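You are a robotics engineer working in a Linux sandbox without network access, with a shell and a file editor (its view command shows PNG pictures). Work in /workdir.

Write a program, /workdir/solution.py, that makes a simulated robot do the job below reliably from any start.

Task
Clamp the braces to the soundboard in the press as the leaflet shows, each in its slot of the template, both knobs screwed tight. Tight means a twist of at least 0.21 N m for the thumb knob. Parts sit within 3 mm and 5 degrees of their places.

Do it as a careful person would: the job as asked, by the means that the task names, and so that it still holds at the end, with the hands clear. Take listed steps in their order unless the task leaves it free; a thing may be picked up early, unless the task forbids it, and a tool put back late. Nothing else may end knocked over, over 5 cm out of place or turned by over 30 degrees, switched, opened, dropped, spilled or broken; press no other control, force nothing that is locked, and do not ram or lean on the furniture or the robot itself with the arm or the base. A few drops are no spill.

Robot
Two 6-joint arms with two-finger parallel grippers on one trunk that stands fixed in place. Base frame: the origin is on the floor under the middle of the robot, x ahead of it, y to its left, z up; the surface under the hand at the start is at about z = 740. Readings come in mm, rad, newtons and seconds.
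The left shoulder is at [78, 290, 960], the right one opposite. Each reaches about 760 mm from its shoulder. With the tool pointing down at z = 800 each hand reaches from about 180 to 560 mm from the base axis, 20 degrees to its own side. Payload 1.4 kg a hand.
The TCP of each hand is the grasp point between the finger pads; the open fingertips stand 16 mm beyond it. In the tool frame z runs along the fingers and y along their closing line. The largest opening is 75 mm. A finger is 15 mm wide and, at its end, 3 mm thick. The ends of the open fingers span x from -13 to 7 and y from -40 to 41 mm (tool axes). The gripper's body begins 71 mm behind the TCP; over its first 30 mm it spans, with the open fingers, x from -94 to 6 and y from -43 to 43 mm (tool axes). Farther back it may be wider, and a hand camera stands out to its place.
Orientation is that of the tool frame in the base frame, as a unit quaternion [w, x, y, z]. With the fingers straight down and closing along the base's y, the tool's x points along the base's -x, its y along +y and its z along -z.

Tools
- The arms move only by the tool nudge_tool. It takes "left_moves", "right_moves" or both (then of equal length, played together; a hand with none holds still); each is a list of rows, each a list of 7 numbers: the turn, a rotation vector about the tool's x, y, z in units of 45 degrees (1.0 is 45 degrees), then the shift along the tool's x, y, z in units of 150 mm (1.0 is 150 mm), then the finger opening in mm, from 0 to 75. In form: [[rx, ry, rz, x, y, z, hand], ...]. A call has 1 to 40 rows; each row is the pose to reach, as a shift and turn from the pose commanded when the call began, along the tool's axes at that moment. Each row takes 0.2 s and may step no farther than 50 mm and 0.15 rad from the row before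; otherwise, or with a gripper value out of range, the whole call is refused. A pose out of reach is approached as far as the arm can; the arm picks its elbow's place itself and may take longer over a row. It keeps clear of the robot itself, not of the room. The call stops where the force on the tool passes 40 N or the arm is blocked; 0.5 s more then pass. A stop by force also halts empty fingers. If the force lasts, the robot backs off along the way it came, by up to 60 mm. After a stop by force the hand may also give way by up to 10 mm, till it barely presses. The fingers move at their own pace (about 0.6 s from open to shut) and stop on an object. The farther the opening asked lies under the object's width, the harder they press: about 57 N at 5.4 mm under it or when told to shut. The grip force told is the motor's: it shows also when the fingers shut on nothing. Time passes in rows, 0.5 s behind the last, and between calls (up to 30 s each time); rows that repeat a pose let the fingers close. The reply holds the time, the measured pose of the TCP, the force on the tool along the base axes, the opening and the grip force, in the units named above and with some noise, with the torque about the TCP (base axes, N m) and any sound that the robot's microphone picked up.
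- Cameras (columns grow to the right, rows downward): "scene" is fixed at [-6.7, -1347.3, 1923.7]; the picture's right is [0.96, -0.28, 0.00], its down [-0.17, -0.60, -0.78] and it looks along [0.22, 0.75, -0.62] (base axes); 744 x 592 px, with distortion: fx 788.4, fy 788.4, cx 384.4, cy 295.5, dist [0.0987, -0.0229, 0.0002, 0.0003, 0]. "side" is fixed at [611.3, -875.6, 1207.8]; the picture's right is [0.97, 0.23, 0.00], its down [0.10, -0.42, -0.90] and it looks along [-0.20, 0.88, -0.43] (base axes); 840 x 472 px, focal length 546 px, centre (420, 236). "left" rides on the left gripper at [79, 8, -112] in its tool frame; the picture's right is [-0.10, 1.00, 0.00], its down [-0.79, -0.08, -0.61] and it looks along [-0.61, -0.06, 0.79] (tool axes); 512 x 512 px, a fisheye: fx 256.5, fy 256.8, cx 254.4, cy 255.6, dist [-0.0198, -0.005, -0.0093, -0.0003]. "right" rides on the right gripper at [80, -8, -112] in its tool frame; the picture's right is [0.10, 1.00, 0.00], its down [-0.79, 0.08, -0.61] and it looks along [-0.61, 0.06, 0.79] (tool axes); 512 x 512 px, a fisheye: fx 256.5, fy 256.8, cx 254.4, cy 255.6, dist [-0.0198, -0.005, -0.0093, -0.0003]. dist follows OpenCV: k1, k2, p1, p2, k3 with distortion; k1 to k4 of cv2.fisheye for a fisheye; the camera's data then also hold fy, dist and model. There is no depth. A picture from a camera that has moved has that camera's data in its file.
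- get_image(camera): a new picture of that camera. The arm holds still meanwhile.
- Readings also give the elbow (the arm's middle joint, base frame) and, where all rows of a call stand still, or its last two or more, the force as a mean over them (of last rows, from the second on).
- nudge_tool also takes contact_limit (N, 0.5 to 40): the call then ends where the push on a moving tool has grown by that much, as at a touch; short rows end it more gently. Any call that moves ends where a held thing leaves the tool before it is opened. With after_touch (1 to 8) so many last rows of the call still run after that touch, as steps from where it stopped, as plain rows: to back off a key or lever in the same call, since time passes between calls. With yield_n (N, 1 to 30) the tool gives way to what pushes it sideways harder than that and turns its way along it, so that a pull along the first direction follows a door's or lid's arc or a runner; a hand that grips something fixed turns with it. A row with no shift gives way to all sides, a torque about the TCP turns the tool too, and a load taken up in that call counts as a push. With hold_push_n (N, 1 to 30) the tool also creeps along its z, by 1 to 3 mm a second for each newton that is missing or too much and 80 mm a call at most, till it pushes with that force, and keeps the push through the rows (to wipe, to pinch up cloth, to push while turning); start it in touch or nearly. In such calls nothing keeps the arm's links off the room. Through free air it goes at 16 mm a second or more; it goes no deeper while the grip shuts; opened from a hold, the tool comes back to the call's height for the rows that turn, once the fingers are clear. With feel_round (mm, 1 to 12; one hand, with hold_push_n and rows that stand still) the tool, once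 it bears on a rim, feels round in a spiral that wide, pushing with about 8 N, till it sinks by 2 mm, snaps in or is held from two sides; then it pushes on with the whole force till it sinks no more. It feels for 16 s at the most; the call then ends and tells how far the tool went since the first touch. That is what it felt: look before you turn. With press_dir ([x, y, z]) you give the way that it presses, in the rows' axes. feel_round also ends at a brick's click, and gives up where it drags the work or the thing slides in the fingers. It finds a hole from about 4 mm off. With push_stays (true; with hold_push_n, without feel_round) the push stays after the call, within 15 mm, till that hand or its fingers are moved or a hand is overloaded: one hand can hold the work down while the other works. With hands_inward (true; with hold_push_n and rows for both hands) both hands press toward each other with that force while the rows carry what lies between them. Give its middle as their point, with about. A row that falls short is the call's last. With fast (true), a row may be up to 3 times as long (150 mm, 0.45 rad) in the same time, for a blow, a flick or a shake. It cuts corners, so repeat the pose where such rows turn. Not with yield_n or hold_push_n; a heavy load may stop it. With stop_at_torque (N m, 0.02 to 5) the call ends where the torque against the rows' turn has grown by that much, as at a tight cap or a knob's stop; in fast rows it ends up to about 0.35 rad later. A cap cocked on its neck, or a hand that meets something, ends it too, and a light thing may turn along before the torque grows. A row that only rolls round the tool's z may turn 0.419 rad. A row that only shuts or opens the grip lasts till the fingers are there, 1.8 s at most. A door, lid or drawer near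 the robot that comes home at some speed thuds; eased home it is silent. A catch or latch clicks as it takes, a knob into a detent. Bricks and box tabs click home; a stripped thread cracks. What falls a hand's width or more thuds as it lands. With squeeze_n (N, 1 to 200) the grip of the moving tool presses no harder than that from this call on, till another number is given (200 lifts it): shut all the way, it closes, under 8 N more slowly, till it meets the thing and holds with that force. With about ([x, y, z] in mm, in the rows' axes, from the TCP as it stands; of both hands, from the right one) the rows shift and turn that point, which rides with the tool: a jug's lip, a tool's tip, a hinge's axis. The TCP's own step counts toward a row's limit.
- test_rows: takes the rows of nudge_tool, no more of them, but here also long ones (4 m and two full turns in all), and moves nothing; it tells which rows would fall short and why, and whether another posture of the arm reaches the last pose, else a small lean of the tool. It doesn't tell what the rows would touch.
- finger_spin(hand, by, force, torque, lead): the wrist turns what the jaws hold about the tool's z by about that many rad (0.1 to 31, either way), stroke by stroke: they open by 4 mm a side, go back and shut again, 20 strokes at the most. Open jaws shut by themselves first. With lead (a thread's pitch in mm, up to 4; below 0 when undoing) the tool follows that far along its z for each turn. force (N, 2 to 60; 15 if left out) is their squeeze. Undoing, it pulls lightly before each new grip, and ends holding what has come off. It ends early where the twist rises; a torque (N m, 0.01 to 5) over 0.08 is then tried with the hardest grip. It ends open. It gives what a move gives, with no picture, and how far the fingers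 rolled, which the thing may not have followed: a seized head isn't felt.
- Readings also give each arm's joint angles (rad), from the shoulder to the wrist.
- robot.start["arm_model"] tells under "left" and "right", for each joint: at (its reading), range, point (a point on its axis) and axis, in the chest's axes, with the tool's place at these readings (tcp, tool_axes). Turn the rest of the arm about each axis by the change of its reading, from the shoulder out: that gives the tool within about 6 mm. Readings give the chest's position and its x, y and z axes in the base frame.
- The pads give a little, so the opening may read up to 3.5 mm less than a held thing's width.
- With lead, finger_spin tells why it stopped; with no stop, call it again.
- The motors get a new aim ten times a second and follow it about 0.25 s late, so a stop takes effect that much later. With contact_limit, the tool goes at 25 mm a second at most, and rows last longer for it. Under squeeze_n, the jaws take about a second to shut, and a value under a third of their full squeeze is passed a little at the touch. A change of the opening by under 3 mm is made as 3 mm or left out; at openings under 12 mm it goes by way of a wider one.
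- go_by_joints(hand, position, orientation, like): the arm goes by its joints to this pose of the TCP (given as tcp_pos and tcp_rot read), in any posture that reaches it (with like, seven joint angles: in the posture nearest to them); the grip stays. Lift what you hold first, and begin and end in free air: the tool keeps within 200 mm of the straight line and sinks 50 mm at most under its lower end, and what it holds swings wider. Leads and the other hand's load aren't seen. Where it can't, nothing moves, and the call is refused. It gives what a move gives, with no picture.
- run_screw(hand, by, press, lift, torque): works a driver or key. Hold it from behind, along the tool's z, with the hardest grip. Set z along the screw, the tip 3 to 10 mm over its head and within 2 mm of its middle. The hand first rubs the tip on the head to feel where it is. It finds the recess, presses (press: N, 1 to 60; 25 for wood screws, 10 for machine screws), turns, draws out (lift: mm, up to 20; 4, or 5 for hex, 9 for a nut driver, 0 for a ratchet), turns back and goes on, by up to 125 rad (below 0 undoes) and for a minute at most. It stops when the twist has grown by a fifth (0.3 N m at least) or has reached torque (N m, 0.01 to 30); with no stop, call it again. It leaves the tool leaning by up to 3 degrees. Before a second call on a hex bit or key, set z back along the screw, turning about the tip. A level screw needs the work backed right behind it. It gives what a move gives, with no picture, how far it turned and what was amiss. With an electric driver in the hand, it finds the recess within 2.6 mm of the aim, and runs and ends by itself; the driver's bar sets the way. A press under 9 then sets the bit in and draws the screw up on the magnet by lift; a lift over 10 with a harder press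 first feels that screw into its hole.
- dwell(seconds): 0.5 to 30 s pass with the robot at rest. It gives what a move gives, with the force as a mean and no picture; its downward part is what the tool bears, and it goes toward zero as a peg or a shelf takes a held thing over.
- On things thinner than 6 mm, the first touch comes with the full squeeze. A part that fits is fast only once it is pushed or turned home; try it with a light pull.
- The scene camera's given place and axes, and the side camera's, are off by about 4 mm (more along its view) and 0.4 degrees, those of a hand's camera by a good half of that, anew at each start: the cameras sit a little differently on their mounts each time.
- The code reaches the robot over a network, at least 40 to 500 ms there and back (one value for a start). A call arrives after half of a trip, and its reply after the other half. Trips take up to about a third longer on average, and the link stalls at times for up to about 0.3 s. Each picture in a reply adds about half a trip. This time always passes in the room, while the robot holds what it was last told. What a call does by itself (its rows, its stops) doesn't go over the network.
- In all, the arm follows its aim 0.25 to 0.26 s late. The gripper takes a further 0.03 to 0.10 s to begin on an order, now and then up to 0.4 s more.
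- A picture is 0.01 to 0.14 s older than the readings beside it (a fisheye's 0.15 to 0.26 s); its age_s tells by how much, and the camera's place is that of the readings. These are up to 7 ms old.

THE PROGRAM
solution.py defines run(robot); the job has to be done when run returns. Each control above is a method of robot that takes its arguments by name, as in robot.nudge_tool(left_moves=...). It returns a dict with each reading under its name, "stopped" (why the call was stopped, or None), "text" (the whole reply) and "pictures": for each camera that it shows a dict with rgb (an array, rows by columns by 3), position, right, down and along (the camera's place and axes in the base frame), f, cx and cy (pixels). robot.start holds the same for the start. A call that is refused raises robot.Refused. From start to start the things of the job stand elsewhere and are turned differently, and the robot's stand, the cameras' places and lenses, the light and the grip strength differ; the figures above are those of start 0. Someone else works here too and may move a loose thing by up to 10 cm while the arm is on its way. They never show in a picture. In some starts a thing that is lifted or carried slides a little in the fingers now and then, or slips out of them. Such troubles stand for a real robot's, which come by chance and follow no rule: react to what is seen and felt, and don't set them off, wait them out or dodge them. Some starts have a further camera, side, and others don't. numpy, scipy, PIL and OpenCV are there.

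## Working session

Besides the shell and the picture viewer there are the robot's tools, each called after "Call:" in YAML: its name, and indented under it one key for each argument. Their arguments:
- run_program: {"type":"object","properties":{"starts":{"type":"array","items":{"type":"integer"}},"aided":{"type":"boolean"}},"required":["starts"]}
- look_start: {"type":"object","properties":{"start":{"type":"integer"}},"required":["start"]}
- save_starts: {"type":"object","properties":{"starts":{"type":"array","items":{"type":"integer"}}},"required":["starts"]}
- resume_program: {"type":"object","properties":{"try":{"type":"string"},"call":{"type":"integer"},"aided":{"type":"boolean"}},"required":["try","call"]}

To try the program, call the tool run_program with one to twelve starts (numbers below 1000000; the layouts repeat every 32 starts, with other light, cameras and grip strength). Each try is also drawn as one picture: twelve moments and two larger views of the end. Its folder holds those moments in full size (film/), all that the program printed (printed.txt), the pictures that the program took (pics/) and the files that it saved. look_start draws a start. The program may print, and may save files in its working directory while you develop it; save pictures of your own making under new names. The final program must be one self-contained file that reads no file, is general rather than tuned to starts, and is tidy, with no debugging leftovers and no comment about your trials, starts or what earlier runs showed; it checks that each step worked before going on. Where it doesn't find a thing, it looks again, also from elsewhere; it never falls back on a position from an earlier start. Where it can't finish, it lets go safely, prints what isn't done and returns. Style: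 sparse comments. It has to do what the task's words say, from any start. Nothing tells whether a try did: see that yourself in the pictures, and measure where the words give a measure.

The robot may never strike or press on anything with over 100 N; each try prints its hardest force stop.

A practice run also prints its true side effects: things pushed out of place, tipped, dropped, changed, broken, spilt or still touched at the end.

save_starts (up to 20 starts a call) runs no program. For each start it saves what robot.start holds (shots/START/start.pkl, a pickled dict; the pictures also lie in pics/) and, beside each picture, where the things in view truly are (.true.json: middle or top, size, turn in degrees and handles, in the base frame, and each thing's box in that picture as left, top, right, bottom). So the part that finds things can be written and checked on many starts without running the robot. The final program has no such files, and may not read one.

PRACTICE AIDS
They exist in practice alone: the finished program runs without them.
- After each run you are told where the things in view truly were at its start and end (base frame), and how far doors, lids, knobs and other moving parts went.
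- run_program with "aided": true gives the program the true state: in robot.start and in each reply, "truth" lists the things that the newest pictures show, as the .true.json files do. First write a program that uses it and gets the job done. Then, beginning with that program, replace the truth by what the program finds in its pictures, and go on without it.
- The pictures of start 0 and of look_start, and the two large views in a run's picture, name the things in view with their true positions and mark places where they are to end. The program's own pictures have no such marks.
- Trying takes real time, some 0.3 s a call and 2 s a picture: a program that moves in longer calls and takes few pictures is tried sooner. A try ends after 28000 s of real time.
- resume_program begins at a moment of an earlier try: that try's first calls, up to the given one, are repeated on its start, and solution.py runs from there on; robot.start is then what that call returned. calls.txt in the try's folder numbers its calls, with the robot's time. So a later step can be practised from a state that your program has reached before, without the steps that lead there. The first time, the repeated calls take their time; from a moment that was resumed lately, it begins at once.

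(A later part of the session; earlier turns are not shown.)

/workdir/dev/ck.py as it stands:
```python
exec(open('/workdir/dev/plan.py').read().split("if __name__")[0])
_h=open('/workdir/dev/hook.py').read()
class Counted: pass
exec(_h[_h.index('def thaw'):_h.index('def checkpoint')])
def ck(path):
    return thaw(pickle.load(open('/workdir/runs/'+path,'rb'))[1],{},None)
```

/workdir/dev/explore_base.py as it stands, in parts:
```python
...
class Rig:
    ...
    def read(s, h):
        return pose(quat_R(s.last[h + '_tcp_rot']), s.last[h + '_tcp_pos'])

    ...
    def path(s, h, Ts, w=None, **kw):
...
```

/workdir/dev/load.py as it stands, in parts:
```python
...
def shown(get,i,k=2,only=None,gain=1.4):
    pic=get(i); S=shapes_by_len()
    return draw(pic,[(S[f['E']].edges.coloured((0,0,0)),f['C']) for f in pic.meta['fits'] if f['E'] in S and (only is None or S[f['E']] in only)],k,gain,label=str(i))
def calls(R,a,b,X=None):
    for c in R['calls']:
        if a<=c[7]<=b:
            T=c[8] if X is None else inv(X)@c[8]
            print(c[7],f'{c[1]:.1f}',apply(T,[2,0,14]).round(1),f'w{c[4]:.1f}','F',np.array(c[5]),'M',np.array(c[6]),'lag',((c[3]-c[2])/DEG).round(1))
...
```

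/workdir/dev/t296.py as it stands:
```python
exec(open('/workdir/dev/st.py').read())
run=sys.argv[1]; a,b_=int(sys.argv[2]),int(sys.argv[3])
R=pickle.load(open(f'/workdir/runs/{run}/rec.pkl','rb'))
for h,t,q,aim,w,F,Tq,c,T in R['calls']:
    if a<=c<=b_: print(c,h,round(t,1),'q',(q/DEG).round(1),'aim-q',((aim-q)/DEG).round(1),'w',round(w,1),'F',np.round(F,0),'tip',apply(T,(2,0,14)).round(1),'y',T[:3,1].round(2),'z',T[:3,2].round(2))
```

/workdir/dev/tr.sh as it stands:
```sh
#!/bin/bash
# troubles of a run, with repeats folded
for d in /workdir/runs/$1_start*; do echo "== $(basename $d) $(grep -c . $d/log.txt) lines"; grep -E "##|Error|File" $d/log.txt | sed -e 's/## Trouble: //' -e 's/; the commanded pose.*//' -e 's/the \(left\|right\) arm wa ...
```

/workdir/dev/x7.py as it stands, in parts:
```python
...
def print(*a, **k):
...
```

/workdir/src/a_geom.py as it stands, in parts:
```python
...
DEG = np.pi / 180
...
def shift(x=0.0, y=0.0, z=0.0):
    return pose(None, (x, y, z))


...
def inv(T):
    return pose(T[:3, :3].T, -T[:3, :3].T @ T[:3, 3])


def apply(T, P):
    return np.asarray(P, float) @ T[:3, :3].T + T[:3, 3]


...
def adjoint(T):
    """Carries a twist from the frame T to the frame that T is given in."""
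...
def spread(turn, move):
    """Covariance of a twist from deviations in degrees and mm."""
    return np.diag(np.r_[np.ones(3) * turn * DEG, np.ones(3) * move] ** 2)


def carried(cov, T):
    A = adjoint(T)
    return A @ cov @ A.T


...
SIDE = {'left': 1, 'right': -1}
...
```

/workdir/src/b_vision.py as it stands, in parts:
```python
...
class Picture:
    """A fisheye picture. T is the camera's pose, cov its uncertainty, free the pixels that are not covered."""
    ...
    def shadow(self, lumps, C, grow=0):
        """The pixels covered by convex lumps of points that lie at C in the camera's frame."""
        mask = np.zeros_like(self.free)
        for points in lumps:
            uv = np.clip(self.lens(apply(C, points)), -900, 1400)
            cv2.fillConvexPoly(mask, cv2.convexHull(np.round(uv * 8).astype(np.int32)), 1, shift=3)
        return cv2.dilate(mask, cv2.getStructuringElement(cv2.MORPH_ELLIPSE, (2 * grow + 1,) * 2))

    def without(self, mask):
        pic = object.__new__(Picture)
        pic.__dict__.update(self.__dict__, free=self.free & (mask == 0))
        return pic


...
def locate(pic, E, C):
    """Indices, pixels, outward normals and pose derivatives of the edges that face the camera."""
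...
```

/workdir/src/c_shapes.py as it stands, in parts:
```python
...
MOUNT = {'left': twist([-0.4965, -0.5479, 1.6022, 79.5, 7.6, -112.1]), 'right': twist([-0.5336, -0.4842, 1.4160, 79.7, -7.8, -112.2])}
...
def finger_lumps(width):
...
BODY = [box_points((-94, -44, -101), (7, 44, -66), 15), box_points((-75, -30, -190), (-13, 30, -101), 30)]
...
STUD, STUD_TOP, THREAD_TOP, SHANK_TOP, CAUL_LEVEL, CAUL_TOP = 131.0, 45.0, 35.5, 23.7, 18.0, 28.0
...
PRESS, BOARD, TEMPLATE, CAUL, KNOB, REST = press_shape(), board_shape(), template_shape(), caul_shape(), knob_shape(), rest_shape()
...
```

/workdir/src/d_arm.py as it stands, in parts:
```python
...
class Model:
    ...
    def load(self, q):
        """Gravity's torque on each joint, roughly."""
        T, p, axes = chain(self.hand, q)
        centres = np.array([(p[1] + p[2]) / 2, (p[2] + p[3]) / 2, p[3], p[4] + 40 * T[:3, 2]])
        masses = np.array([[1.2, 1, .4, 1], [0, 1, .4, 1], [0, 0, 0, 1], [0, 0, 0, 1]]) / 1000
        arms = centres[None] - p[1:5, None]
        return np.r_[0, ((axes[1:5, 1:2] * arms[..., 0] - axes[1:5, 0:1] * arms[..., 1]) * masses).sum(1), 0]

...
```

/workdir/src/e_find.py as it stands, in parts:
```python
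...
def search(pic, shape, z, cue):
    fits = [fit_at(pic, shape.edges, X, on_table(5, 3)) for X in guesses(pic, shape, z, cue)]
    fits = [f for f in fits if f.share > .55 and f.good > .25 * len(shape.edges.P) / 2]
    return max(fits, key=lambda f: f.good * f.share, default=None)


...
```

View /workdir/v1.png

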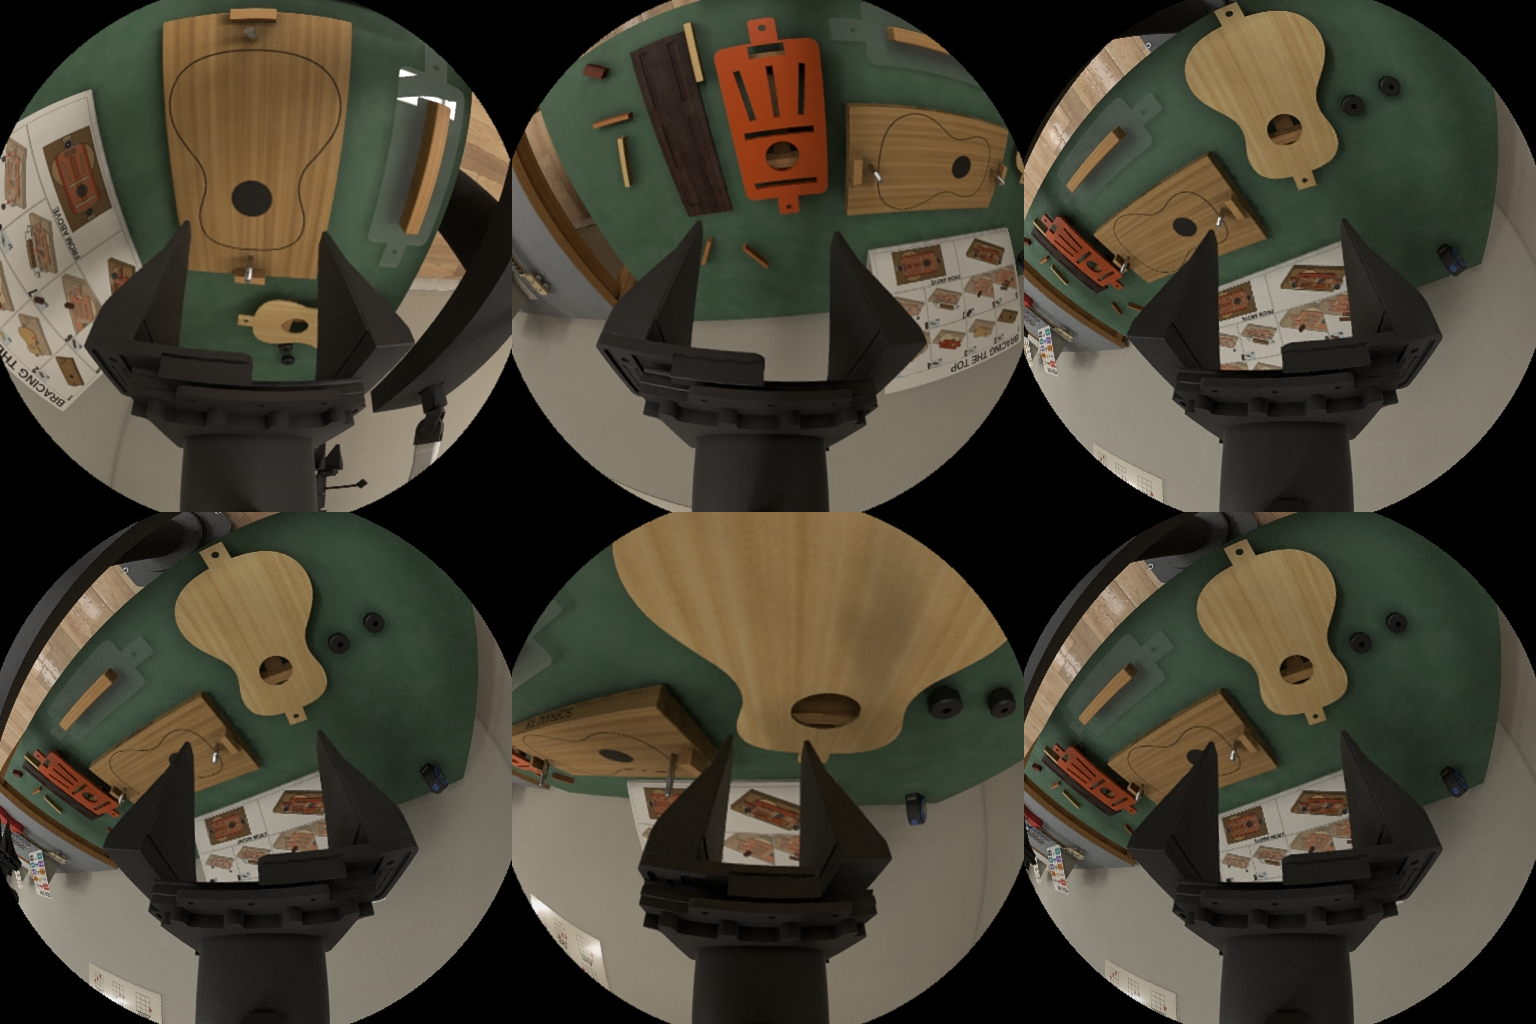

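```bash
cd /workdir; cat > dev/t346.py <<'E'
exec(open('/workdir/dev/st.py').read())
R,get=load('058_start346')
for i in (16,17,22,23):
    print(i,[(f['E'],f['good'],round(f['share'],2)) for f in R['pics'][i]['fits']])
ims=[shown(get,i,1.5 if False else 1) for i in (16,17,22,23)]
cv2.imwrite('v1.png',cv2.resize(np.vstack([np.hstack(ims[:2]),np.hstack(ims[2:])]),None,fx=1.3,fy=1.3)[...,::-1])
calls(R,52,64)
calls(R,72,80)
E
python dev/t346.py
```

```text
16 [(620, 148, 0.99), (620, 148, 0.99), (620, 148, 0.99), (620, 148, 0.99)]
17 [(620, 148, 0.99), (620, 148, 0.99), (620, 52, 0.34), (620, 33, 0.21), (338, 0, 0.0), (338, 0, 0.0), (338, 0, 0.0), (338, 0, 0.0)]
22 [(620, 148, 0.97), (620, 148, 0.97), (620, 148, 0.97), (620, 148, 0.97)]
23 [(620, 51, 0.33), (620, 155, 0.99), (620, 91, 0.58), (620, 70, 0.44), (339, 0, 0.0), (339, 0, 0.0), (339, 0, 0.0), (339, 0, 0.0)]
52 103.3 [402.4 127.3 812.8] w31.4 F [ 1.2  3.2 -1.1] M [-0.03  0.    0.02] lag [ 0.  -0.8 -0.5  0.1  0.1  0.1]
54 109.0 [523.4 -79.1 812.9] w31.4 F [ 1.2  0.  -0.4] M [-0.01  0.   -0.02] lag [ 38.7  16.6 -34.2  24.9  62.3 124. ]
56 112.8 [524.  -79.3 869.2] w31.4 F [2.3 1.  0.2] M [ 0.01 -0.03  0.03] lag [  0.1   3.1   6.4 -10.3  -1.   -0.4]
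57 113.8 [524.3 -79.5 868.7] w31.4 F [ 0.2  0.2 -1.3] M [ 0.01  0.03 -0.01] lag [ 0.1 -0.2 -0.5  0.3 -0.2  0.1]
58 119.1 [398.7 129.  774.8] w31.4 F [-1.1 -4.7 -0.2] M [0.03 0.04 0.01] lag [ -39.   -22.4   21.1   -7.6  -61.6 -124.1]
59 121.9 [402.4 129.8 771.1] w31.4 F [-1.1 -3.6 -1.4] M [ 0.01 -0.07  0.02] lag [-0.1 -0.4 -1.4  1.7 -0.2  0.1]
60 124.7 [402.2 128.2 769.3] w31.4 F [-1.2 -0.4  0. ] M [-0.05 -0.01  0.02] lag [-0.  -0.1 -0.7  0.5 -0.   0.9]
61 127.9 [401.6 128.6 763.5] w31.4 F [-0.9 -1.1 -0.4] M [0.03 0.   0.  ] lag [ 0.2 -0.4 -1.1  1.   0.7 -0.5]
62 129.1 [402.  129.7 765.4] w31.4 F [-2.4 -5.2 -0.9] M [ 0.04 -0.02  0.02] lag [ 0.   0.3 -0.4  0.   0.3  0.2]
63 130.3 [401.7 130.1 765.7] w39.4 F [0.5 3.  0.5] M [0.02 0.05 0.  ] lag [-0.1 -0.3  0.1 -0.3  0.1  0.1]
64 133.1 [401.3 129.6 804.7] w39.4 F [ 1.6  2.3 -0.1] M [0.   0.01 0.01] lag [-0.   2.3  4.1 -6.6  0.1  0. ]
72 158.1 [402.1 126.1 770.7] w39.4 F [-1.9 -3.5 -0.6] M [ 0.01 -0.03  0.01] lag [ 0.3 -1.9 -1.6  2.2  0.6 -0.4]
73 160.7 [403.9 129.6 779.3] w39.4 F [ 0.1 -0.2  0.4] M [0.   0.03 0.  ] lag [ 0.1  0.6 -0.9  0.3  0.3 -1.1]
74 163.5 [404.  129.2 779. ] w39.4 F [-2.7 -2.4  0.3] M [ 0.05 -0.03 -0.01] lag [ 0.   0.  -0.3  0.2  0.1 -0.1]
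75 166.5 [404. 128. 763.] w39.0 F [-0.2  1.2  0.3] M [-0.02 -0.02  0.03] lag [-0.1 -1.7 -0.6  1.7 -0.3  1.2]
76 168.9 [404.2 130.  765. ] w39.4 F [ 0.4 -0.5 -0.5] M [-0.03  0.03 -0.01] lag [ 0.1 -0.2  0.3 -0.4  0.2 -0.8]
77 171.3 [402.9 129.2 764. ] w39.4 F [-2.9 -4.2 -0.9] M [ 0.07 -0.02  0.05] lag [ 0.2 -0.1  0.1 -0.3  1.   0.9]
78 172.9 [403.1 129.4 765.3] w31.0 F [-2.6 -4.7 -0.3] M [ 0.05 -0.05 -0.01] lag [-0.1 -0.1 -0.  -0.3 -0.1 -0.1]
79 176.2 [404.2 131.3 801.6] w0.0 F [-0.1 -0.8 -0.6] M [-0.02  0.   -0.01] lag [-0.1  1.9  4.4 -6.1 -0.1 -0. ]
80 177.6 [404.1 131.4 801.6] w8.0 F [ 0.9 -0.8 -0.6] M [0.   0.01 0.01] lag [-0. -0. -0.  0.  0. -0.]
```

View /workdir/v1.png

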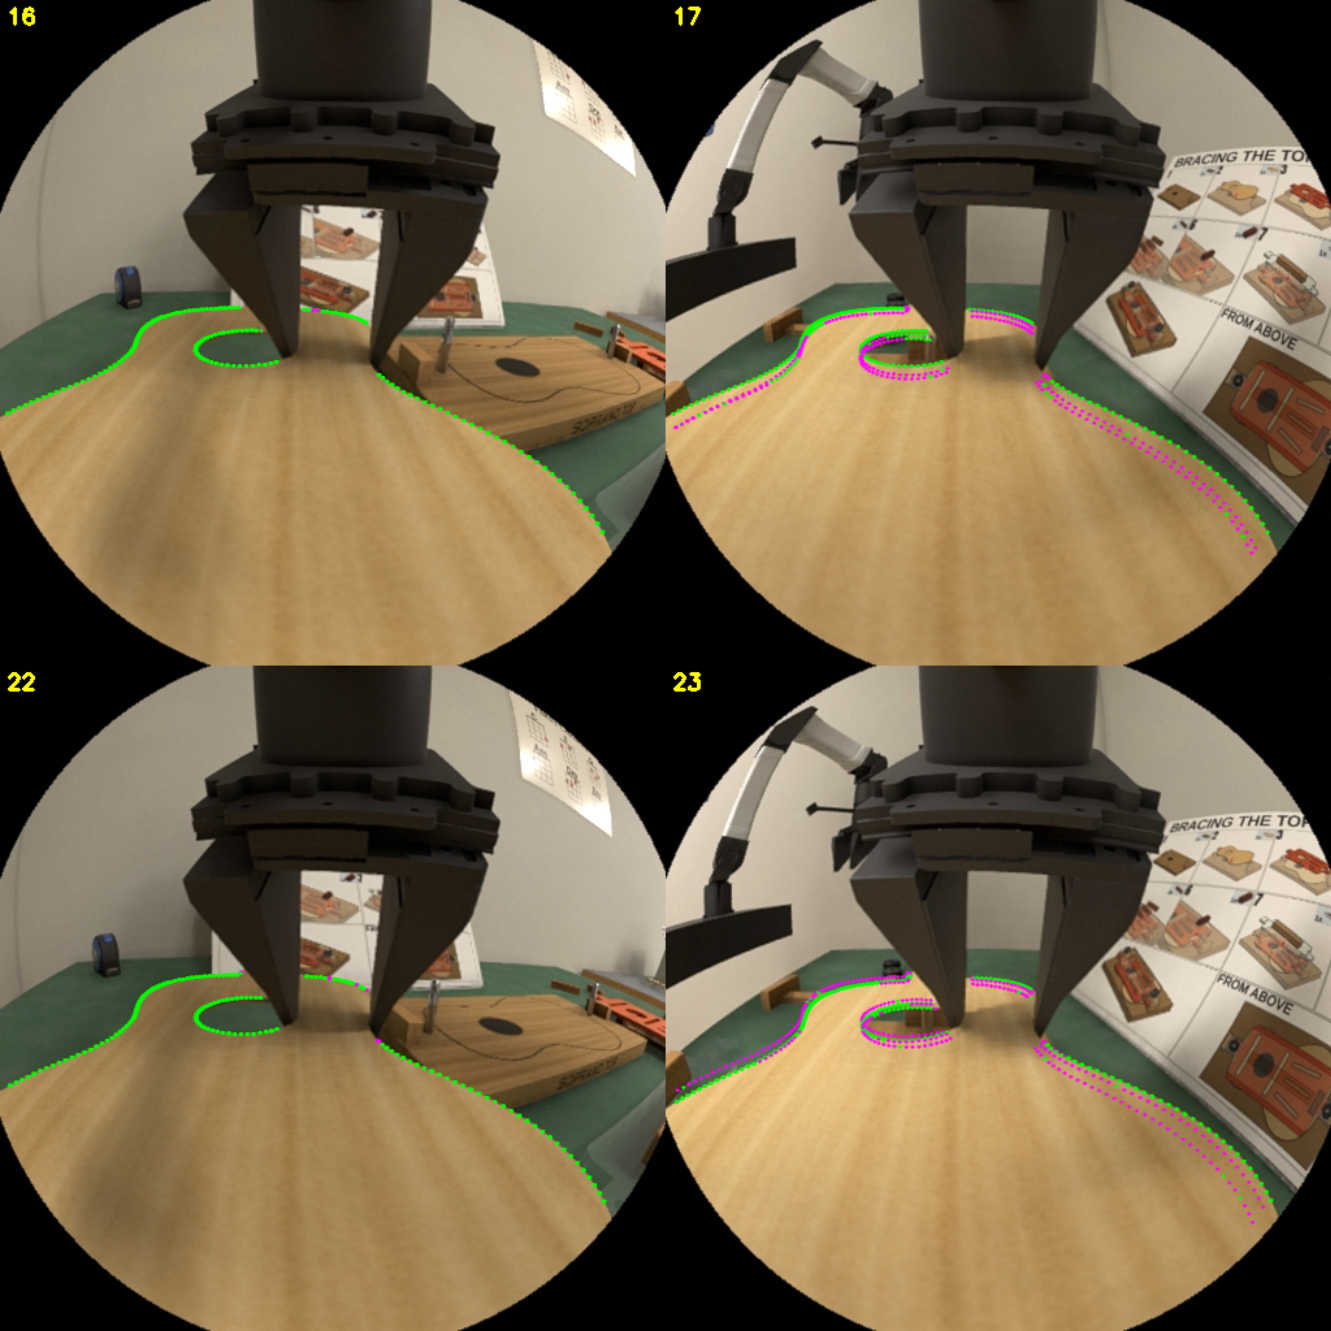

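```bash
cd /workdir; cat > dev/tvis.py <<'E'
exec(open('/workdir/dev/st.py').read())
R,get=load('058_start346')
p0=get(17)
def visible(shape,g,hand,z):
    pic=Picture(dict(rgb=np.zeros((512,512,3)),f=256.5,fy=256.5,cx=255,cy=255,dist=p0.k))
    pic=pic.without(pic.shadow(finger_lumps(g.span)+BODY,inv(MOUNT[hand]),2))
    C=inv(g.G@MOUNT[hand])
    pic=pic.without(pic.shadow(shape.lumps,C,2))
    idx,uv,n,J=locate(pic,PRESS.edges,C@shift(z=-z))
    cov=np.linalg.inv(J.T@J/.49+np.linalg.inv(spread(1,4)))
    A=adjoint(shift(z=-45))
    e=[np.sqrt(np.diag(carried(cov,shift(-x,0,-45)))[3:]) for x in (STUD,-STUD)]
    return len(idx),np.max(e)
for shape in (BOARD,TEMPLATE):
    rows={}
    for g in shape.grasps:
        key=(tuple(apply(g.G,[2,0,14])[:2].round(0)),round(np.arctan2(-g.G[1,0],-g.G[0,0])/DEG))
        rows.setdefault(key,[]).append((g.tilt,min(visible(shape,g,h,z) for h in SIDE for z in (54,))))
    for k,v in rows.items(): print(shape.name[:5],[int(a) for a in k[0]],k[1],' '.join(f'{t}:{n}/{e:.1f}' for t,(n,e) in v[::2]))
E
python dev/tvis.py; grep -h "took.*soundboard" runs/05[2-8]_start*/log.txt | awk '{$1=$2=$3=$4=$5=$6=$7=$8="";print}' | sed -e 's/span.*//' | awk '{gsub(/[\[\]]/,""); printf "%s %s %.0f %.0f\n",$1,$3,$4,$5}' | sort | uniq -c | sort -k4,4n -k5,5n | column -c 160
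```

```text
sound [92, 17] 110 -20:105/1.0 -10:125/1.0 0:165/0.8 10:211/0.6 20:235/0.4 30:215/0.3 40:258/0.2 50:418/0.2
sound [92, 17] -70 -20:103/2.0 -10:137/1.4 0:154/1.2 10:141/1.2 20:149/0.9 30:162/0.6 40:206/0.4 50:371/0.3
sound [92, -17] 70 -20:103/2.0 -10:141/1.4 0:156/1.1 10:142/1.2 20:147/0.9 30:162/0.6 40:207/0.4 50:372/0.3
sound [92, -17] -110 -20:105/1.0 -10:125/1.0 0:165/0.8 10:210/0.6 20:238/0.4 30:218/0.3 40:260/0.2 50:418/0.2
sound [89, 25] 120 -20:110/0.8 -10:133/0.9 0:165/0.8 10:192/0.6 20:217/0.4 30:238/0.3 40:296/0.1 50:368/0.2
sound [89, 25] -60 -20:99/2.2 -10:147/1.3 0:146/1.2 10:132/1.3 20:141/0.8 30:157/0.6 40:201/0.4 50:355/0.3
sound [89, -25] 60 -20:99/2.1 -10:146/1.3 0:147/1.2 10:132/1.3 20:141/0.8 30:157/0.6 40:197/0.4 50:355/0.3
sound [89, -25] -120 -20:112/0.8 -10:132/0.9 0:164/0.8 10:192/0.6 20:216/0.4 30:236/0.3 40:297/0.1 50:369/0.2
sound [85, 33] 130 -20:117/0.7 -10:139/0.6 0:162/0.8 10:177/0.6 20:193/0.4 30:215/0.3 40:278/0.2 50:390/0.1
sound [85, 33] -50 -20:90/2.9 -10:138/1.4 0:138/1.2 10:127/1.4 20:135/0.8 30:152/0.6 40:195/0.4 50:326/0.3
sound [85, -33] 50 -20:90/2.9 -10:139/1.4 0:140/1.2 10:126/1.4 20:136/0.8 30:153/0.6 40:195/0.4 50:327/0.3
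sound [85, -33] -130 -20:119/0.7 -10:139/0.6 0:162/0.8 10:176/0.7 20:194/0.4 30:215/0.3 40:279/0.2 50:392/0.1
sound [78, 38] 140 -20:112/0.7 -10:147/0.5 0:165/0.4 10:166/0.7 20:176/0.5 30:195/0.3 40:221/0.3 50:344/0.2
sound [78, 38] -40 -20:86/2.6 -10:129/1.5 0:127/1.4 10:123/1.5 20:127/1.0 30:143/0.7 40:177/0.5 50:275/0.3
sound [78, -38] 40 -20:88/2.6 -10:129/1.5 0:127/1.3 10:124/1.5 20:127/1.0 30:144/0.7 40:179/0.5 50:275/0.3
sound [78, -38] -140 -20:113/0.7 -10:145/0.5 0:164/0.5 10:168/0.7 20:179/0.5 30:197/0.3 40:222/0.3 50:341/0.2
sound [39, 37] -170 -20:92/3.6 -10:94/2.7 0:122/1.8 10:152/0.8 20:137/0.7 30:153/0.5 40:209/0.3 50:337/0.1
sound [39, 37] 10 -20:53/1.2 -10:35/4.0 0:24/4.2 10:23/4.3 20:11/4.2 30:0/4.7 40:0/4.7 50:0/4.7
sound [39, -37] -10 -20:56/1.1 -10:34/4.0 0:26/4.2 10:22/4.3 20:11/4.2 30:0/4.7 40:0/4.7 50:0/4.7
sound [39, -37] 170 -20:93/3.6 -10:95/2.7 0:122/1.8 10:151/0.8 20:138/0.7 30:153/0.5 40:211/0.3 50:338/0.1
sound [36, 37] -165 -20:97/1.1 -10:99/3.0 0:136/1.0 10:178/0.7 20:151/0.6 30:176/0.4 40:231/0.2 50:350/0.1
sound [36, 37] 15 -20:57/1.0 -10:39/1.5 0:29/3.0 10:18/4.1 20:13/4.2 30:0/4.7 40:0/4.7 50:0/4.7
sound [36, -37] -15 -20:56/1.0 -10:41/1.5 0:29/3.0 10:18/4.1 20:13/4.2 30:0/4.7 40:0/4.7 50:0/4.7
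sound [36, -37] 165 -20:97/1.1 -10:98/3.0 0:135/1.0 10:178/0.7 20:151/0.6 30:175/0.4 40:232/0.2 50:351/0.1
templ [49, 0] 90 -20:135/0.9 -10:151/0.6 0:176/0.5 10:189/0.4 20:184/0.4 30:193/0.3 40:220/0.2 50:414/0.2
templ [49, 0] -90 -20:135/0.9 -10:150/0.6 0:178/0.5 10:188/0.4 20:185/0.4 30:193/0.3 40:220/0.2 50:414/0.2
templ [19, 0] 90 -20:134/0.6 -10:139/0.9 0:171/0.8 10:191/0.4 20:191/0.4 30:212/0.3 40:248/0.2 50:429/0.2
templ [19, 0] -90 -20:133/0.6 -10:139/1.0 0:170/0.8 10:191/0.4 20:190/0.4 30:212/0.3 40:247/0.2 50:430/0.2
templ [46, 42] 180 -20:79/3.4 -10:87/1.2 0:106/0.9 10:119/0.6 20:120/0.6 30:105/0.8 40:125/0.8 50:213/0.3
templ [46, 42] 0 -20:97/4.1 -10:84/3.1 0:76/3.4 10:71/4.0 20:64/4.0 30:58/3.9 40:0/4.7 50:0/4.7
templ [-25, 33] 180 -20:63/4.1 -10:58/4.2 0:56/4.1 10:56/3.9 20:48/4.0 30:0/4.7 40:0/4.7 50:0/4.7
templ [-25, 33] 0 -20:102/3.0 -10:104/2.4 0:107/2.0 10:95/0.9 20:100/1.1 30:70/2.5 40:80/1.6 50:119/0.7
templ [-45, 33] 180 -20:70/3.7 -10:66/4.2 0:61/4.1 10:60/3.9 20:46/4.2 30:0/4.7 40:0/4.7 50:0/4.7
templ [-45, 33] 0 -20:95/2.8 -10:102/2.1 0:136/1.3 10:166/0.6 20:154/0.7 30:101/1.3 40:136/1.2 50:200/0.2
templ [-62, 33] 180 -20:95/3.7 -10:73/4.1 0:67/4.1 10:60/4.0 20:46/4.2 30:0/4.7 40:0/4.7 50:0/4.7
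templ [-62, 33] 0 -20:88/2.7 -10:107/2.0 0:148/1.4 10:168/0.6 20:179/0.5 30:173/0.7 40:174/0.6 50:263/0.2
templ [46, -42] 180 -20:78/3.4 -10:87/1.2 0:104/1.1 10:122/0.5 20:122/0.6 30:106/0.8 40:125/0.8 50:214/0.3
templ [46, -42] 0 -20:98/1.1 -10:83/3.1 0:76/3.4 10:73/3.5 20:66/4.0 30:60/3.9 40:0/4.7 50:0/4.7
templ [-25, -33] 180 -20:64/3.8 -10:58/4.2 0:57/4.1 10:55/3.9 20:48/4.0 30:0/4.7 40:0/4.7 50:0/4.7
templ [-25, -33] 0 -20:102/3.1 -10:104/2.4 0:107/2.0 10:92/1.1 20:101/1.1 30:70/2.6 40:79/1.7 50:118/0.7
templ [-45, -33] 180 -20:69/3.7 -10:65/4.2 0:62/4.1 10:59/3.9 20:46/4.2 30:0/4.7 40:0/4.7 50:0/4.7
templ [-45, -33] 0 -20:95/2.8 -10:101/2.1 0:137/1.3 10:165/0.6 20:155/0.7 30:100/1.3 40:134/1.2 50:199/0.3
templ [-62, -33] 180 -20:94/3.7 -10:75/3.7 0:66/4.1 10:59/4.0 20:47/4.2 30:0/4.7 40:0/4.7 50:0/4.7
templ [-62, -33] 0 -20:88/2.7 -10:107/2.0 0:148/1.4 10:168/0.6 20:180/0.5 30:172/0.7 40:179/0.4 50:261/0.2bash: column: command not found
```

```bash
cd /workdir; cat > dev/tvis2.py <<'E'
exec(open('/workdir/dev/st.py').read())
for d in sorted(glob.glob('/workdir/runs/05[2-8]_start*')+glob.glob('/workdir/runs/04[5-9]_start*')):
    if not os.path.exists(d+'/rec.pkl'): continue
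    L=open(d+'/log.txt').read().split('\n'); R=None
    for k,l in enumerate(L):
        m=re.search(r'c(\d+) p(\d+)\] took \S+ lean \d+ (soundboard|template) (\w+) tilt (\S+) \[(.*?)\]',l)
        if not m or 'put [' in L[k+1]: continue
        R=R or pickle.load(open(d+'/rec.pkl','rb'))
        p=int(m[2])
        try: F=[f for f in R['pics'][p+1]['fits'] if f['top']<1]
        except IndexError: continue
        if not F: continue
        good=max(f['good'] for f in F)
        n=next((j for j in range(k+1,len(L)) if 'done' in L[j] or '##' in L[j] or 'took' in L[j]),k)
        if good<100: print(d.split('/')[-1],m[3],m[4],m[5],m[6],'good',good,'lines',n-k,L[n][-40:])
E
python dev/tvis2.py
```

```text
045_start10 soundboard left 5  36.11 -36.92  -4.07 good 34 lines 10 9s c67 p25] done the soundboard real 110
045_start10 template right 30 -25.    32.7    2.23 good 23 lines 9 20s c107 p35] done the template real 175
045_start13 template right 45 -25.    32.7    2.95 good 33 lines 9 42s c124 p36] done the template real 183
045_start16 template right 30 -25.    32.7    2.23 good 25 lines 7 14s c117 p34] done the template real 159
045_start17 template right 40 -25.    32.7    2.75 good 27 lines 9 68s c135 p38] done the template real 200
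045_start19 template right 25 -25.    32.7    1.93 good 58 lines 8 48s c130 p37] done the template real 185
045_start22 template right 35 -25.    32.7    2.51 good 26 lines 9 05s c118 p36] done the template real 167
045_start25 template right 15 -25.    32.7    1.23 good 62 lines 7 14s c120 p36] done the template real 163
045_start3 template right 15 -25.    32.7    1.23 good 60 lines 7 76s c136 p40] done the template real 211
045_start5 template right 35 -25.    32.7    2.51 good 23 lines 8 94s c139 p36] done the template real 197
045_start9 template right 35 -25.    32.7    2.51 good 25 lines 9 48s c133 p43] done the template real 197
047_start13 template right 45 -25.    32.7    2.95 good 30 lines 6 22s c118 p33] done the template real 147
047_start16 template right 30 -25.    32.7    2.23 good 26 lines 8 16s c119 p35] done the template real 149
047_start17 template right 40 -25.    32.7    2.75 good 27 lines 6 27s c119 p32] done the template real 148
047_start19 template right 25 -25.    32.7    1.93 good 62 lines 9 71s c142 p38] done the template real 183
047_start22 template right 35 -25.    32.7    2.51 good 27 lines 9 05s c120 p35] done the template real 148
047_start3 template right 15 -25.    32.7    1.23 good 60 lines 8 92s c137 p42] done the template real 201
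047_start5 template right 35 -25.    32.7    2.51 good 21 lines 8 56s c167 p43] done the template real 226
047_start9 template right 35 -25.    32.7    2.51 good 23 lines 8 27s c118 p36] done the template real 156
048_start192 soundboard left 5  36.11 -36.92  -4.07 good 18 lines 7 18s c63 p22] done the soundboard real 73
048_start192 template right 30 -25.    32.7    2.23 good 27 lines 7 171s c92 p30] done the template real 107
048_start193 template right 50 -25.    32.7    3.12 good 36 lines 9 19s c125 p34] done the template real 144
048_start196 template right 50 -25.    32.7    3.12 good 27 lines 11 46s c133 p38] done the template real 170
048_start197 template right 35 -25.    32.7    2.51 good 28 lines 8 02s c120 p35] done the template real 135
048_start200 template right 40 -25.    32.7    2.75 good 25 lines 9 85s c159 p46] done the template real 193
048_start203 template left 50 49.    0.    5.92 good 67 lines 9 10s c153 p39] done the template real 197
048_start205 template right 45 -25.    32.7    2.95 good 24 lines 11 94s c129 p36] done the template real 180
048_start209 template right 40 -25.    32.7    2.75 good 29 lines 6 32s c115 p33] done the template real 142
048_start210 template left 40 49.    0.    5.55 good 70 lines 8 22s c146 p39] done the template real 200
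048_start212 template right 20 -25.    32.7    1.59 good 62 lines 8 25s c121 p35] done the template real 144
048_start216 template right 20 -25.    32.7    1.59 good 59 lines 8 31s c121 p37] done the template real 152
048_start217 template right 15 -25.    32.7    1.23 good 62 lines 8 38s c125 p36] done the template real 154
049_start192 soundboard left 5  36.11 -36.92  -4.07 good 19 lines 8 9s c66 p23] done the soundboard real 108
049_start192 template right 30 -25.    32.7    2.23 good 52 lines 7 174s c93 p31] done the template real 159
049_start196 template right 50 -45.    32.7    3.12 good 40 lines 8 25s c122 p38] done the template real 227
049_start216 template right 20 -25.    32.7    1.59 good 60 lines 8 19s c117 p35] done the template real 206
049_start217 template right 15 -25.    32.7    1.23 good 63 lines 9 44s c130 p36] done the template real 217
049_start226 soundboard left 5  36.11 -36.92  -4.07 good 24 lines 15 0s c79 p29] done the soundboard real 187
049_start226 template right 25 -25.    32.7    1.93 good 59 lines 6 38s c105 p36] done the template real 228
049_start227 template right 15 -25.    32.7    1.23 good 62 lines 13 15s c167 p47] done the template real 313
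049_start230 template right 35 -25.    32.7    2.51 good 24 lines 9 14s c123 p35] done the template real 209
049_start231 template right 10 -25.    32.7    0.84 good 62 lines 11 03s c164 p48] done the template real 286
049_start233 template right 35 -25.    32.7    2.51 good 25 lines 8 11s c118 p35] done the template real 207
049_start234 soundboard left 5  36.11 -36.92  -4.07 good 30 lines 7 2s c63 p22] done the soundboard real 108
049_start234 template right 30 -25.    32.7    2.23 good 25 lines 7 183s c93 p30] done the template real 162
049_start236 template right 10 -25.    32.7    0.84 good 60 lines 8 90s c113 p35] done the template real 180
049_start238 template right 35 -25.    32.7    2.51 good 21 lines 7 98s c119 p34] done the template real 189
052_start271 template right 10 -25.    32.7    0.84 good 62 lines 9 22s c128 p35] done the template real 147
052_start272 template right 30 -25.    32.7    2.23 good 18 lines 9 06s c118 p34] done the template real 134
052_start275 template right 25 -25.    32.7    1.93 good 21 lines 10 12s c119 p37] done the template real 143
052_start277 template right 20 -25.    32.7    1.59 good 62 lines 11 82s c144 p45] done the template real 204
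052_start278 template right 35 -25.    32.7    2.51 good 26 lines 6 19s c121 p32] done the template real 138
052_start279 template right 20 -25.    32.7    1.59 good 57 lines 9 10s c123 p35] done the template real 140
052_start282 soundboard right 35  39.39 -37.48  -1.99 good 0 lines 1 # Trouble: the press is not where it was
052_start282 soundboard right 35  39.39 -37.48  -1.99 good 8 lines 8 4s c96 p27] done the soundboard real 113
052_start282 template right 5 -25.    32.7    0.43 good 82 lines 9 38s c125 p37] done the template real 149
052_start283 template right 25 -25.    32.7    1.93 good 61 lines 9 70s c145 p46] done the template real 197
052_start284 template right 10 -25.    32.7    0.84 good 61 lines 7 36s c127 p36] done the template real 152
052_start285 template right 45 -25.    32.7    2.95 good 21 lines 7 44s c123 p37] done the template real 158
052_start286 template right 25 -25.    32.7    1.93 good 54 lines 7 37s c118 p34] done the template real 149
052_start287 template right 40 -25.    32.7    2.75 good 17 lines 12 22s c122 p40] done the template real 165
055_start1 template right 45 -25.    32.7    2.95 good 25 lines 24   0.    7.72] span 9.0 width 8.0 calls 7
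055_start12 template right 10 -25.    32.7    0.84 good 60 lines 24 0.    19.12] span 22 width 21.7 calls 10
055_start16 template right 30 -25.    32.7    2.23 good 25 lines 22   0.    7.84] span 9.0 width 8.3 calls 9
055_start25 template right 15 -25.    32.7    1.23 good 61 lines 23  0.    19.12] span 22 width 21.7 calls 8
055_start30 template right 25 -25.    32.7    1.93 good 50 lines 25  0.    19.12] span 22 width 21.8 calls 8
055_start7 template right 10 -25.    32.7    0.84 good 63 lines 23   0.    7.84] span 9.0 width 8.1 calls 9
056_start289 template right 45 -25.    32.7    2.95 good 36 lines 13 99s c151 p42] done the template real 211
056_start292 template right 50 -45.    32.7    3.12 good 52 lines 7 16s c127 p34] done the template real 152
056_start293 template right 35 -25.    32.7    2.51 good 23 lines 7 26s c131 p34] done the template real 156
056_start296 template right 40 -25.    32.7    2.75 good 26 lines 61  the template does not go onto the studs
056_start296 template right 40 -25.    32.7    2.75 good 22 lines 16 20s c348 p99] done the template real 487
056_start299 template left 50 49.    0.    5.92 good 65 lines 8 64s c145 p38] done the template real 178
056_start300 template right 10 -25.    32.7    0.84 good 60 lines 9 45s c124 p35] done the template real 166
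056_start301 template right 45 -25.    32.7    2.95 good 23 lines 14 63s c138 p39] done the template real 184
056_start305 template right 40 -25.    32.7    2.75 good 26 lines 7 95s c137 p38] done the template real 197
056_start306 template right 50 -45.    32.7    3.12 good 66 lines 9 12s c124 p37] done the template real 152
056_start308 template right 20 -25.    32.7    1.59 good 62 lines 7 96s c117 p32] done the template real 139
056_start312 template right 20 -25.    32.7    1.59 good 40 lines 9 22s c130 p35] done the template real 155
056_start313 template right 15 -25.    32.7    1.23 good 60 lines 9 43s c162 p41] done the template real 231
057_start296 template right 40 -25.    32.7    2.75 good 19 lines 6 06s c119 p33] done the template real 135
057_start308 template right 20 -25.    32.7    1.59 good 61 lines 7 89s c119 p33] done the template real 125
057_start320 soundboard left 5  36.11 -36.92  -4.07 good 32 lines 16 9s c90 p30] done the soundboard real 100
057_start320 template right 30 -25.    32.7    2.23 good 22 lines 8 97s c125 p39] done the template real 140
057_start322 soundboard left 5  36.11 -36.92  -4.07 good 22 lines 13 7s c93 p27] done the soundboard real 132
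057_start322 template right 25 -25.    32.7    1.93 good 30 lines 8 69s c131 p36] done the template real 179
057_start323 template right 15 -25.    32.7    1.23 good 55 lines 11 03s c159 p44] done the template real 208
057_start326 template right 35 -25.    32.7    2.51 good 22 lines 6 64s c139 p39] done the template real 183
057_start327 template right 10 -25.    32.7    0.84 good 69 lines 8 13s c125 p36] done the template real 150
057_start329 template right 35 -25.    32.7    2.51 good 22 lines 9 62s c140 p37] done the template real 174
057_start330 soundboard left 5  36.11 -36.92  -4.07 good 25 lines 6 28s c65 p21] done the soundboard real 80
057_start330 template right 30 -25.    32.7    2.23 good 24 lines 6 180s c91 p28] done the template real 112
057_start334 template right 35 -25.    32.7    2.51 good 26 lines 11 54s c133 p38] done the template real 169
057_start335 template right 10 -25.    32.7    0.84 good 62 lines 9 18s c130 p36] done the template real 147
057_start336 template right 30 -25.    32.7    2.23 good 22 lines 9 45s c132 p36] done the template real 161
058_start339 template right 25 -25.    32.7    1.93 good 25 lines 7 52s c139 p34] done the template real 155
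058_start341 template right 20 -25.    32.7    1.59 good 56 lines 9 94s c132 p41] done the template real 187
058_start342 template right 35 -25.    32.7    2.51 good 26 lines 7 03s c121 p35] done the template real 136
058_start343 template right 20 -25.    32.7    1.59 good 60 lines 10 32s c130 p35] done the template real 147
058_start345 template right 15 -25.    32.7    1.23 good 64 lines 6 43s c146 p38] done the template real 149
058_start346 soundboard right 35  39.39 -37.48  -1.99 good 0 lines 1 # Trouble: the press is not where it was
058_start346 soundboard right 35  36.11 -36.92  -1.99 good 0 lines 1 # Trouble: the press is not where it was
058_start346 template right 5 -25.    32.7    0.43 good 69 lines 6 35s c191 p47] done the template real 247
058_start347 template right 25 -25.    32.7    1.93 good 48 lines 7 94s c137 p43] done the template real 192
058_start348 template right 10 -25.    32.7    0.84 good 65 lines 9 41s c138 p38] done the template real 162
058_start349 template right 45 -25.    32.7    2.95 good 26 lines 8 90s c137 p42] done the template real 195
058_start350 template right 25 -25.    32.7    1.93 good 61 lines 10 40s c131 p38] done the template real 161
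058_start351 template right 40 -25.    32.7    2.75 good 21 lines 7 18s c135 p36] done the template real 143
058_start364 template right 10 -25.    32.7    0.84 good 60 lines 6 09s c124 p35] done the template real 141
```

```bash
cd /workdir; python dev/t296.py 058_start349 811 826 | cut -c1-200; echo; python dev/t296.py 058_start348 649 668| cut -c1-200; echo; dev/tr.sh 057 | grep -A1 326; grep -n "knob" runs/058_start348/log.txt | head -20 | cut -c1-200
```

```text
811 right 1729.1 q [ 34.8  58.9  57.2  49.1 121.   62.6] aim-q [ -1.   -4.8  10.9 -12.8  -4.7 -15.7] w 30.4 F [-3. -3. -2.] tip [530.8 -33.2 796.2] y [ 0.5   0.87 -0.01] z [ 0.5  -0.29 -0.82]
812 right 1730.3 q [ 34.8  58.8  57.4  49.1 121.   62.7] aim-q [ 0.   2.1 -3.   2.5  0.9  1.3] w 30.4 F [4. 3. 0.] tip [530.7 -33.5 796.6] y [ 0.5   0.87 -0.01] z [ 0.5  -0.29 -0.82]
813 right 1732.0 q [ 34.8  58.8  57.4  49.  121.   62.7] aim-q [ 0.   0.1 -0.4  0.5  0.3  0.1] w 44.2 F [3. 2. 1.] tip [530.9 -33.5 796.5] y [ 0.5   0.87 -0.01] z [ 0.5  -0.29 -0.82]
814 right 1736.8 q [ 21.5  59.6  56.   50.7  57.4 -60. ] aim-q [ 13.3  -0.8   1.2  -1.3  63.9 122.8] w 44.5 F [-7. -2. -0.] tip [531.9 -38.5 796.5] y [-1.    0.02  0.01] z [ 0.    0.57 -0.82]
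815 right 1739.0 q [ 21.6  59.1  57.   49.9  56.8 -60.4] aim-q [-0.5  2.3 -3.3  2.4 -0.3 -0.5] w 44.5 F [ 3.  0. -0.] tip [530.4 -36.  797.1] y [-1.    0.01  0.01] z [-0.    0.58 -0.82]
816 right 1740.8 q [ 21.7  58.8  58.1  49.   57.3 -60.1] aim-q [-0.2  0.4 -2.3  1.4 -0.5 -0.1] w 44.5 F [2. 1. 1.] tip [529.2 -37.  793.8] y [-1.    0.02  0.01] z [ 0.    0.57 -0.82]
817 right 1742.2 q [ 21.7  58.8  58.4  47.8  57.7 -60.2] aim-q [-0.1 -0.1 -1.6  1.6 -0.5  0.2] w 33.8 F [6. 2. 2.] tip [533.3 -36.5 793.3] y [-1.    0.02 -0.01] z [ 0.02  0.57 -0.82]
818 right 1744.5 q [ 23.   52.7  69.5  34.6  62.9 -43.6] aim-q [ -1.3   6.1 -11.6  14.8  -5.6 -16.4] w 29.4 F [ 0. -0. -1.] tip [533.8 -32.9 798.6] y [-0.97  0.26 -0.01] z [ 0.16  0.55 -0.82]
819 right 1745.8 q [ 23.   52.7  69.5  34.6  62.9 -43.6] aim-q [-0. -0. -0.  0.  0. -0.] w 37.4 F [ 0.  1. -1.] tip [533.7 -32.8 798.5] y [-0.97  0.26 -0.01] z [ 0.16  0.55 -0.82]
820 right 1749.2 q [ 23.   49.5  63.2  44.6  62.9 -43.7] aim-q [ 0.   3.2  6.1 -9.6  0.   0.2] w 37.4 F [-1.  0. -0.] tip [532.2 -32.9 851. ] y [-0.97  0.26 -0.01] z [ 0.15  0.55 -0.82]
821 right 1750.2 q [ 23.   49.5  63.2  44.6  62.9 -43.7] aim-q [-0.  -0.1 -0.6  0.5  0.   0.2] w 37.4 F [1. 0. 1.] tip [532.4 -33.2 850.9] y [-0.97  0.26 -0.01] z [ 0.15  0.55 -0.82]
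822 right 1752.6 q [40.1 43.7 50.5 56.8 89.5  2.2] aim-q [-17.1   5.7  12.7 -12.2 -26.6 -45.9] w 74.9 F [-3. -1. -2.] tip [463.1  55.1 948.9] y [-0.65  0.76 -0.  ] z [ 0.38  0.33 -0.87]
824 right 1756.2 q [ 21.5  56.7  51.1  57.2  58.1 -59.5] aim-q [ 18.1 -13.   -0.6  -0.3  31.5  61.9] w 43.9 F [1. 0. 1.] tip [534.8 -39.  841.6] y [-1.    0.03 -0.01] z [ 0.02  0.57 -0.82]
826 right 1759.2 q [ 22.   59.   56.5  50.6  57.4 -59.8] aim-q [-0.3 -1.3 -5.2  6.1 -0.1 -0.4] w 43.9 F [-2. -0.  0.] tip [528.8 -34.6 798.9] y [-1.    0.02  0.01] z [-0.    0.57 -0.82]

650 left 1099.6 q [-45.4  15.3  97.4  65.9  89.4  -0.5] aim-q [ 74.9  24.1 -30.  -15.2  -0.2   1.9] w 75.0 F [-2. -0. -1.] tip [262.1 509.  923.4] y [-0.71  0.7   0.  ] z [-0.01 -0.01 -1.  ]
651 right 1105.0 q [ 15.7  42.3  77.6  61.1  78.3 -90.7] aim-q [-61.4 -26.5  17.9   8.4  10.3  88.4] w 43.9 F [-3.  0. -0.] tip [ 480.6 -186.1  826. ] y [-0.97 -0.26  0.01] z [-0.05  0.17 -0.98]
653 right 1107.3 q [ 15.7  42.5  79.2  59.6  78.4 -90.8] aim-q [-0.  -0.2 -3.1  2.3  0.  -0.1] w 43.5 F [-3. -0.  8.] tip [ 478.1 -187.1  818.3] y [-0.97 -0.26  0.01] z [-0.06  0.16 -0.98]
654 right 1108.9 q [ 15.8  42.5  79.1  59.6  78.4 -90.7] aim-q [-0.1  1.8  0.5 -3.3  0.  -0.2] w 43.5 F [-4. -1.  7.] tip [ 478.  -186.4  818.2] y [-0.97 -0.26  0.01] z [-0.06  0.16 -0.98]
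655 right 1110.5 q [ 15.9  42.8  78.6  60.1  78.6 -90.4] aim-q [-0.2  2.   0.4 -3.1 -0.2 -0.4] w 43.5 F [-3. -0.  9.] tip [ 477.9 -186.2  818.3] y [-0.97 -0.26  0.02] z [-0.06  0.16 -0.99]
656 right 1111.6 q [ 15.9  42.7  78.6  59.2  78.6 -90.5] aim-q [-0.1  2.3  0.3 -2.3  0.1 -0.2] w 23.2 F [-0.  1. -0.] tip [ 481.8 -184.8  819. ] y [-0.97 -0.26  0.  ] z [-0.05  0.16 -0.99]
657 right 1112.6 q [ 15.9  42.7  78.6  59.2  78.6 -90.5] aim-q [ 0.   0.1 -0.2  1.   0.   0.1] w 31.2 F [-1.  0.  0.] tip [ 481.9 -184.8  819.1] y [-0.97 -0.26  0.  ] z [-0.05  0.16 -0.99]
658 right 1115.8 q [ 16.   39.9  70.7  69.9  78.6 -90.5] aim-q [ -0.    2.8   7.8 -10.6   0.   -0. ] w 31.2 F [1. 1. 0.] tip [ 482.1 -184.1  873.8] y [-0.97 -0.26  0.  ] z [-0.04  0.16 -0.99]
659 right 1116.5 q [ 16.   39.9  70.7  69.9  78.6 -90.5] aim-q [-0.  -0.1 -0.2  0.2  0.  -0. ] w 31.2 F [-0.  0.  1.] tip [ 482.2 -184.3  873.8] y [-0.97 -0.26  0.  ] z [-0.04  0.16 -0.99]
660 right 1119.7 q [29.8 41.7 48.1 76.3 88.6 -2.2] aim-q [-13.8  -1.8  22.6  -6.4 -10.  -88.3] w 75.0 F [1. 0. 1.] tip [451.8 -63.1 960.5] y [-0.51  0.86 -0.  ] z [ 0.22  0.13 -0.97]
661 right 1120.8 q [29.8 41.7 48.1 76.3 88.6 -2.2] aim-q [-0.1 -0.2 -0.2 -0.2  0.1  0.3] w 75.0 F [2. 0. 1.] tip [451.8 -63.  960.5] y [-0.51  0.86 -0.  ] z [ 0.22  0.13 -0.97]
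663 right 1124.4 q [ 16.1  43.1  76.8  61.4  78.8 -90.4] aim-q [ 13.6  -1.5 -28.9  14.6   9.9  88.5] w 44.1 F [-1.  1. -1.] tip [ 481.2 -184.4  823.9] y [-0.97 -0.26  0.02] z [-0.06  0.16 -0.99]
665 right 1126.4 q [ 15.9  44.6  80.8  55.6  78.3 -91.1] aim-q [ 0.1 -2.2 -4.3  5.9  0.1  0.1] w 44.1 F [-2. -0. -1.] tip [ 480.5 -184.7  795.9] y [-0.96 -0.27  0.01] z [-0.05  0.17 -0.98]
666 right 1128.0 q [ 15.9  44.3  80.8  55.2  78.7 -91.1] aim-q [-0.   0.3 -1.   0.9 -0.3 -0.1] w 44.1 F [1. 0. 0.] tip [ 483.6 -185.4  798.5] y [-0.96 -0.27 -0.  ] z [-0.04  0.16 -0.99]
667 right 1128.9 q [ 15.9  44.3  80.7  54.9  78.8 -91.1] aim-q [-0.  -0.3 -0.2  0.4 -0.1 -0. ] w 30.2 F [-1. -0. -1.] tip [ 485.1 -184.6  798.4] y [-0.96 -0.27 -0.01] z [-0.04  0.16 -0.99]
668 right 1134.3 q [12.2 44.8 79.8 51.9 97.8 62.8] aim-q [   3.7   -0.6    0.7    3.4  -19.1 -153.9] w 29.8 F [ 6.  2. -0.] tip [ 484.9 -186.6  798.5] y [ 0.79  0.61 -0.  ] z [ 0.11 -0.14 -0.98]

== 057_start326 188 lines
  [1433s c723 p141] stopped in row 6 (right hand): the held thing left the tool
38:[288s c173 p53] scan [259. 246.] ['knob17@301,390 0.76', 'knob17@480,420 0.66']
39:[288s c173 p53] scan [415. 245.] ['knob17@481,418 0.75']
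41:[288s c173 p53] scan [265. 452.] ['knob17@303,386 0.80']
42:[288s c173 p53] scan [398. 441.] ['knob17@480,420 0.80']
135:[709s c451 p125] scan [270. 374.] ['knob17@261,341 0.86']
136:[722s c460 p127] took @264,340 lean 0 knob left tilt 15 [0.   0.   9.23] span 30 width 29.4 calls 9
143:[742s c475 p132] proud knob 0.0 [0.9, 1.0] []
144:[742s c475 p132] done putting on the left knob real 559
146:[758s c481 p134] scan [429. 403.] ['knob17@479,420 0.83']
147:[772s c490 p136] took @475,415 lean 0 knob left tilt 50 [ 0.    0.   11.12] span 30 width 29.8 calls 9
155:[810s c514 p142] proud knob 0.6 [0.97, 1.0] []
156:[810s c514 p142] done putting on the right knob real 607
170:[1095s c649 p144] proud knob 0.6 [0.87, 0.71] []
171:[1095s c649 p144] done tightening the left knob real 880
172:[1112s c656 p145] ## Trouble: the fingers missed the knob
187:[1395s c792 p148] proud knob 0.6 [0.98, 0.71] []
188:[1395s c792 p148] done tightening the right knob real 1176
190:[1432s c813 p150] proud knob 1.1 [0.92, 0.74] []
191:[1432s c813 p150] done rechecking the left knob real 1216
```

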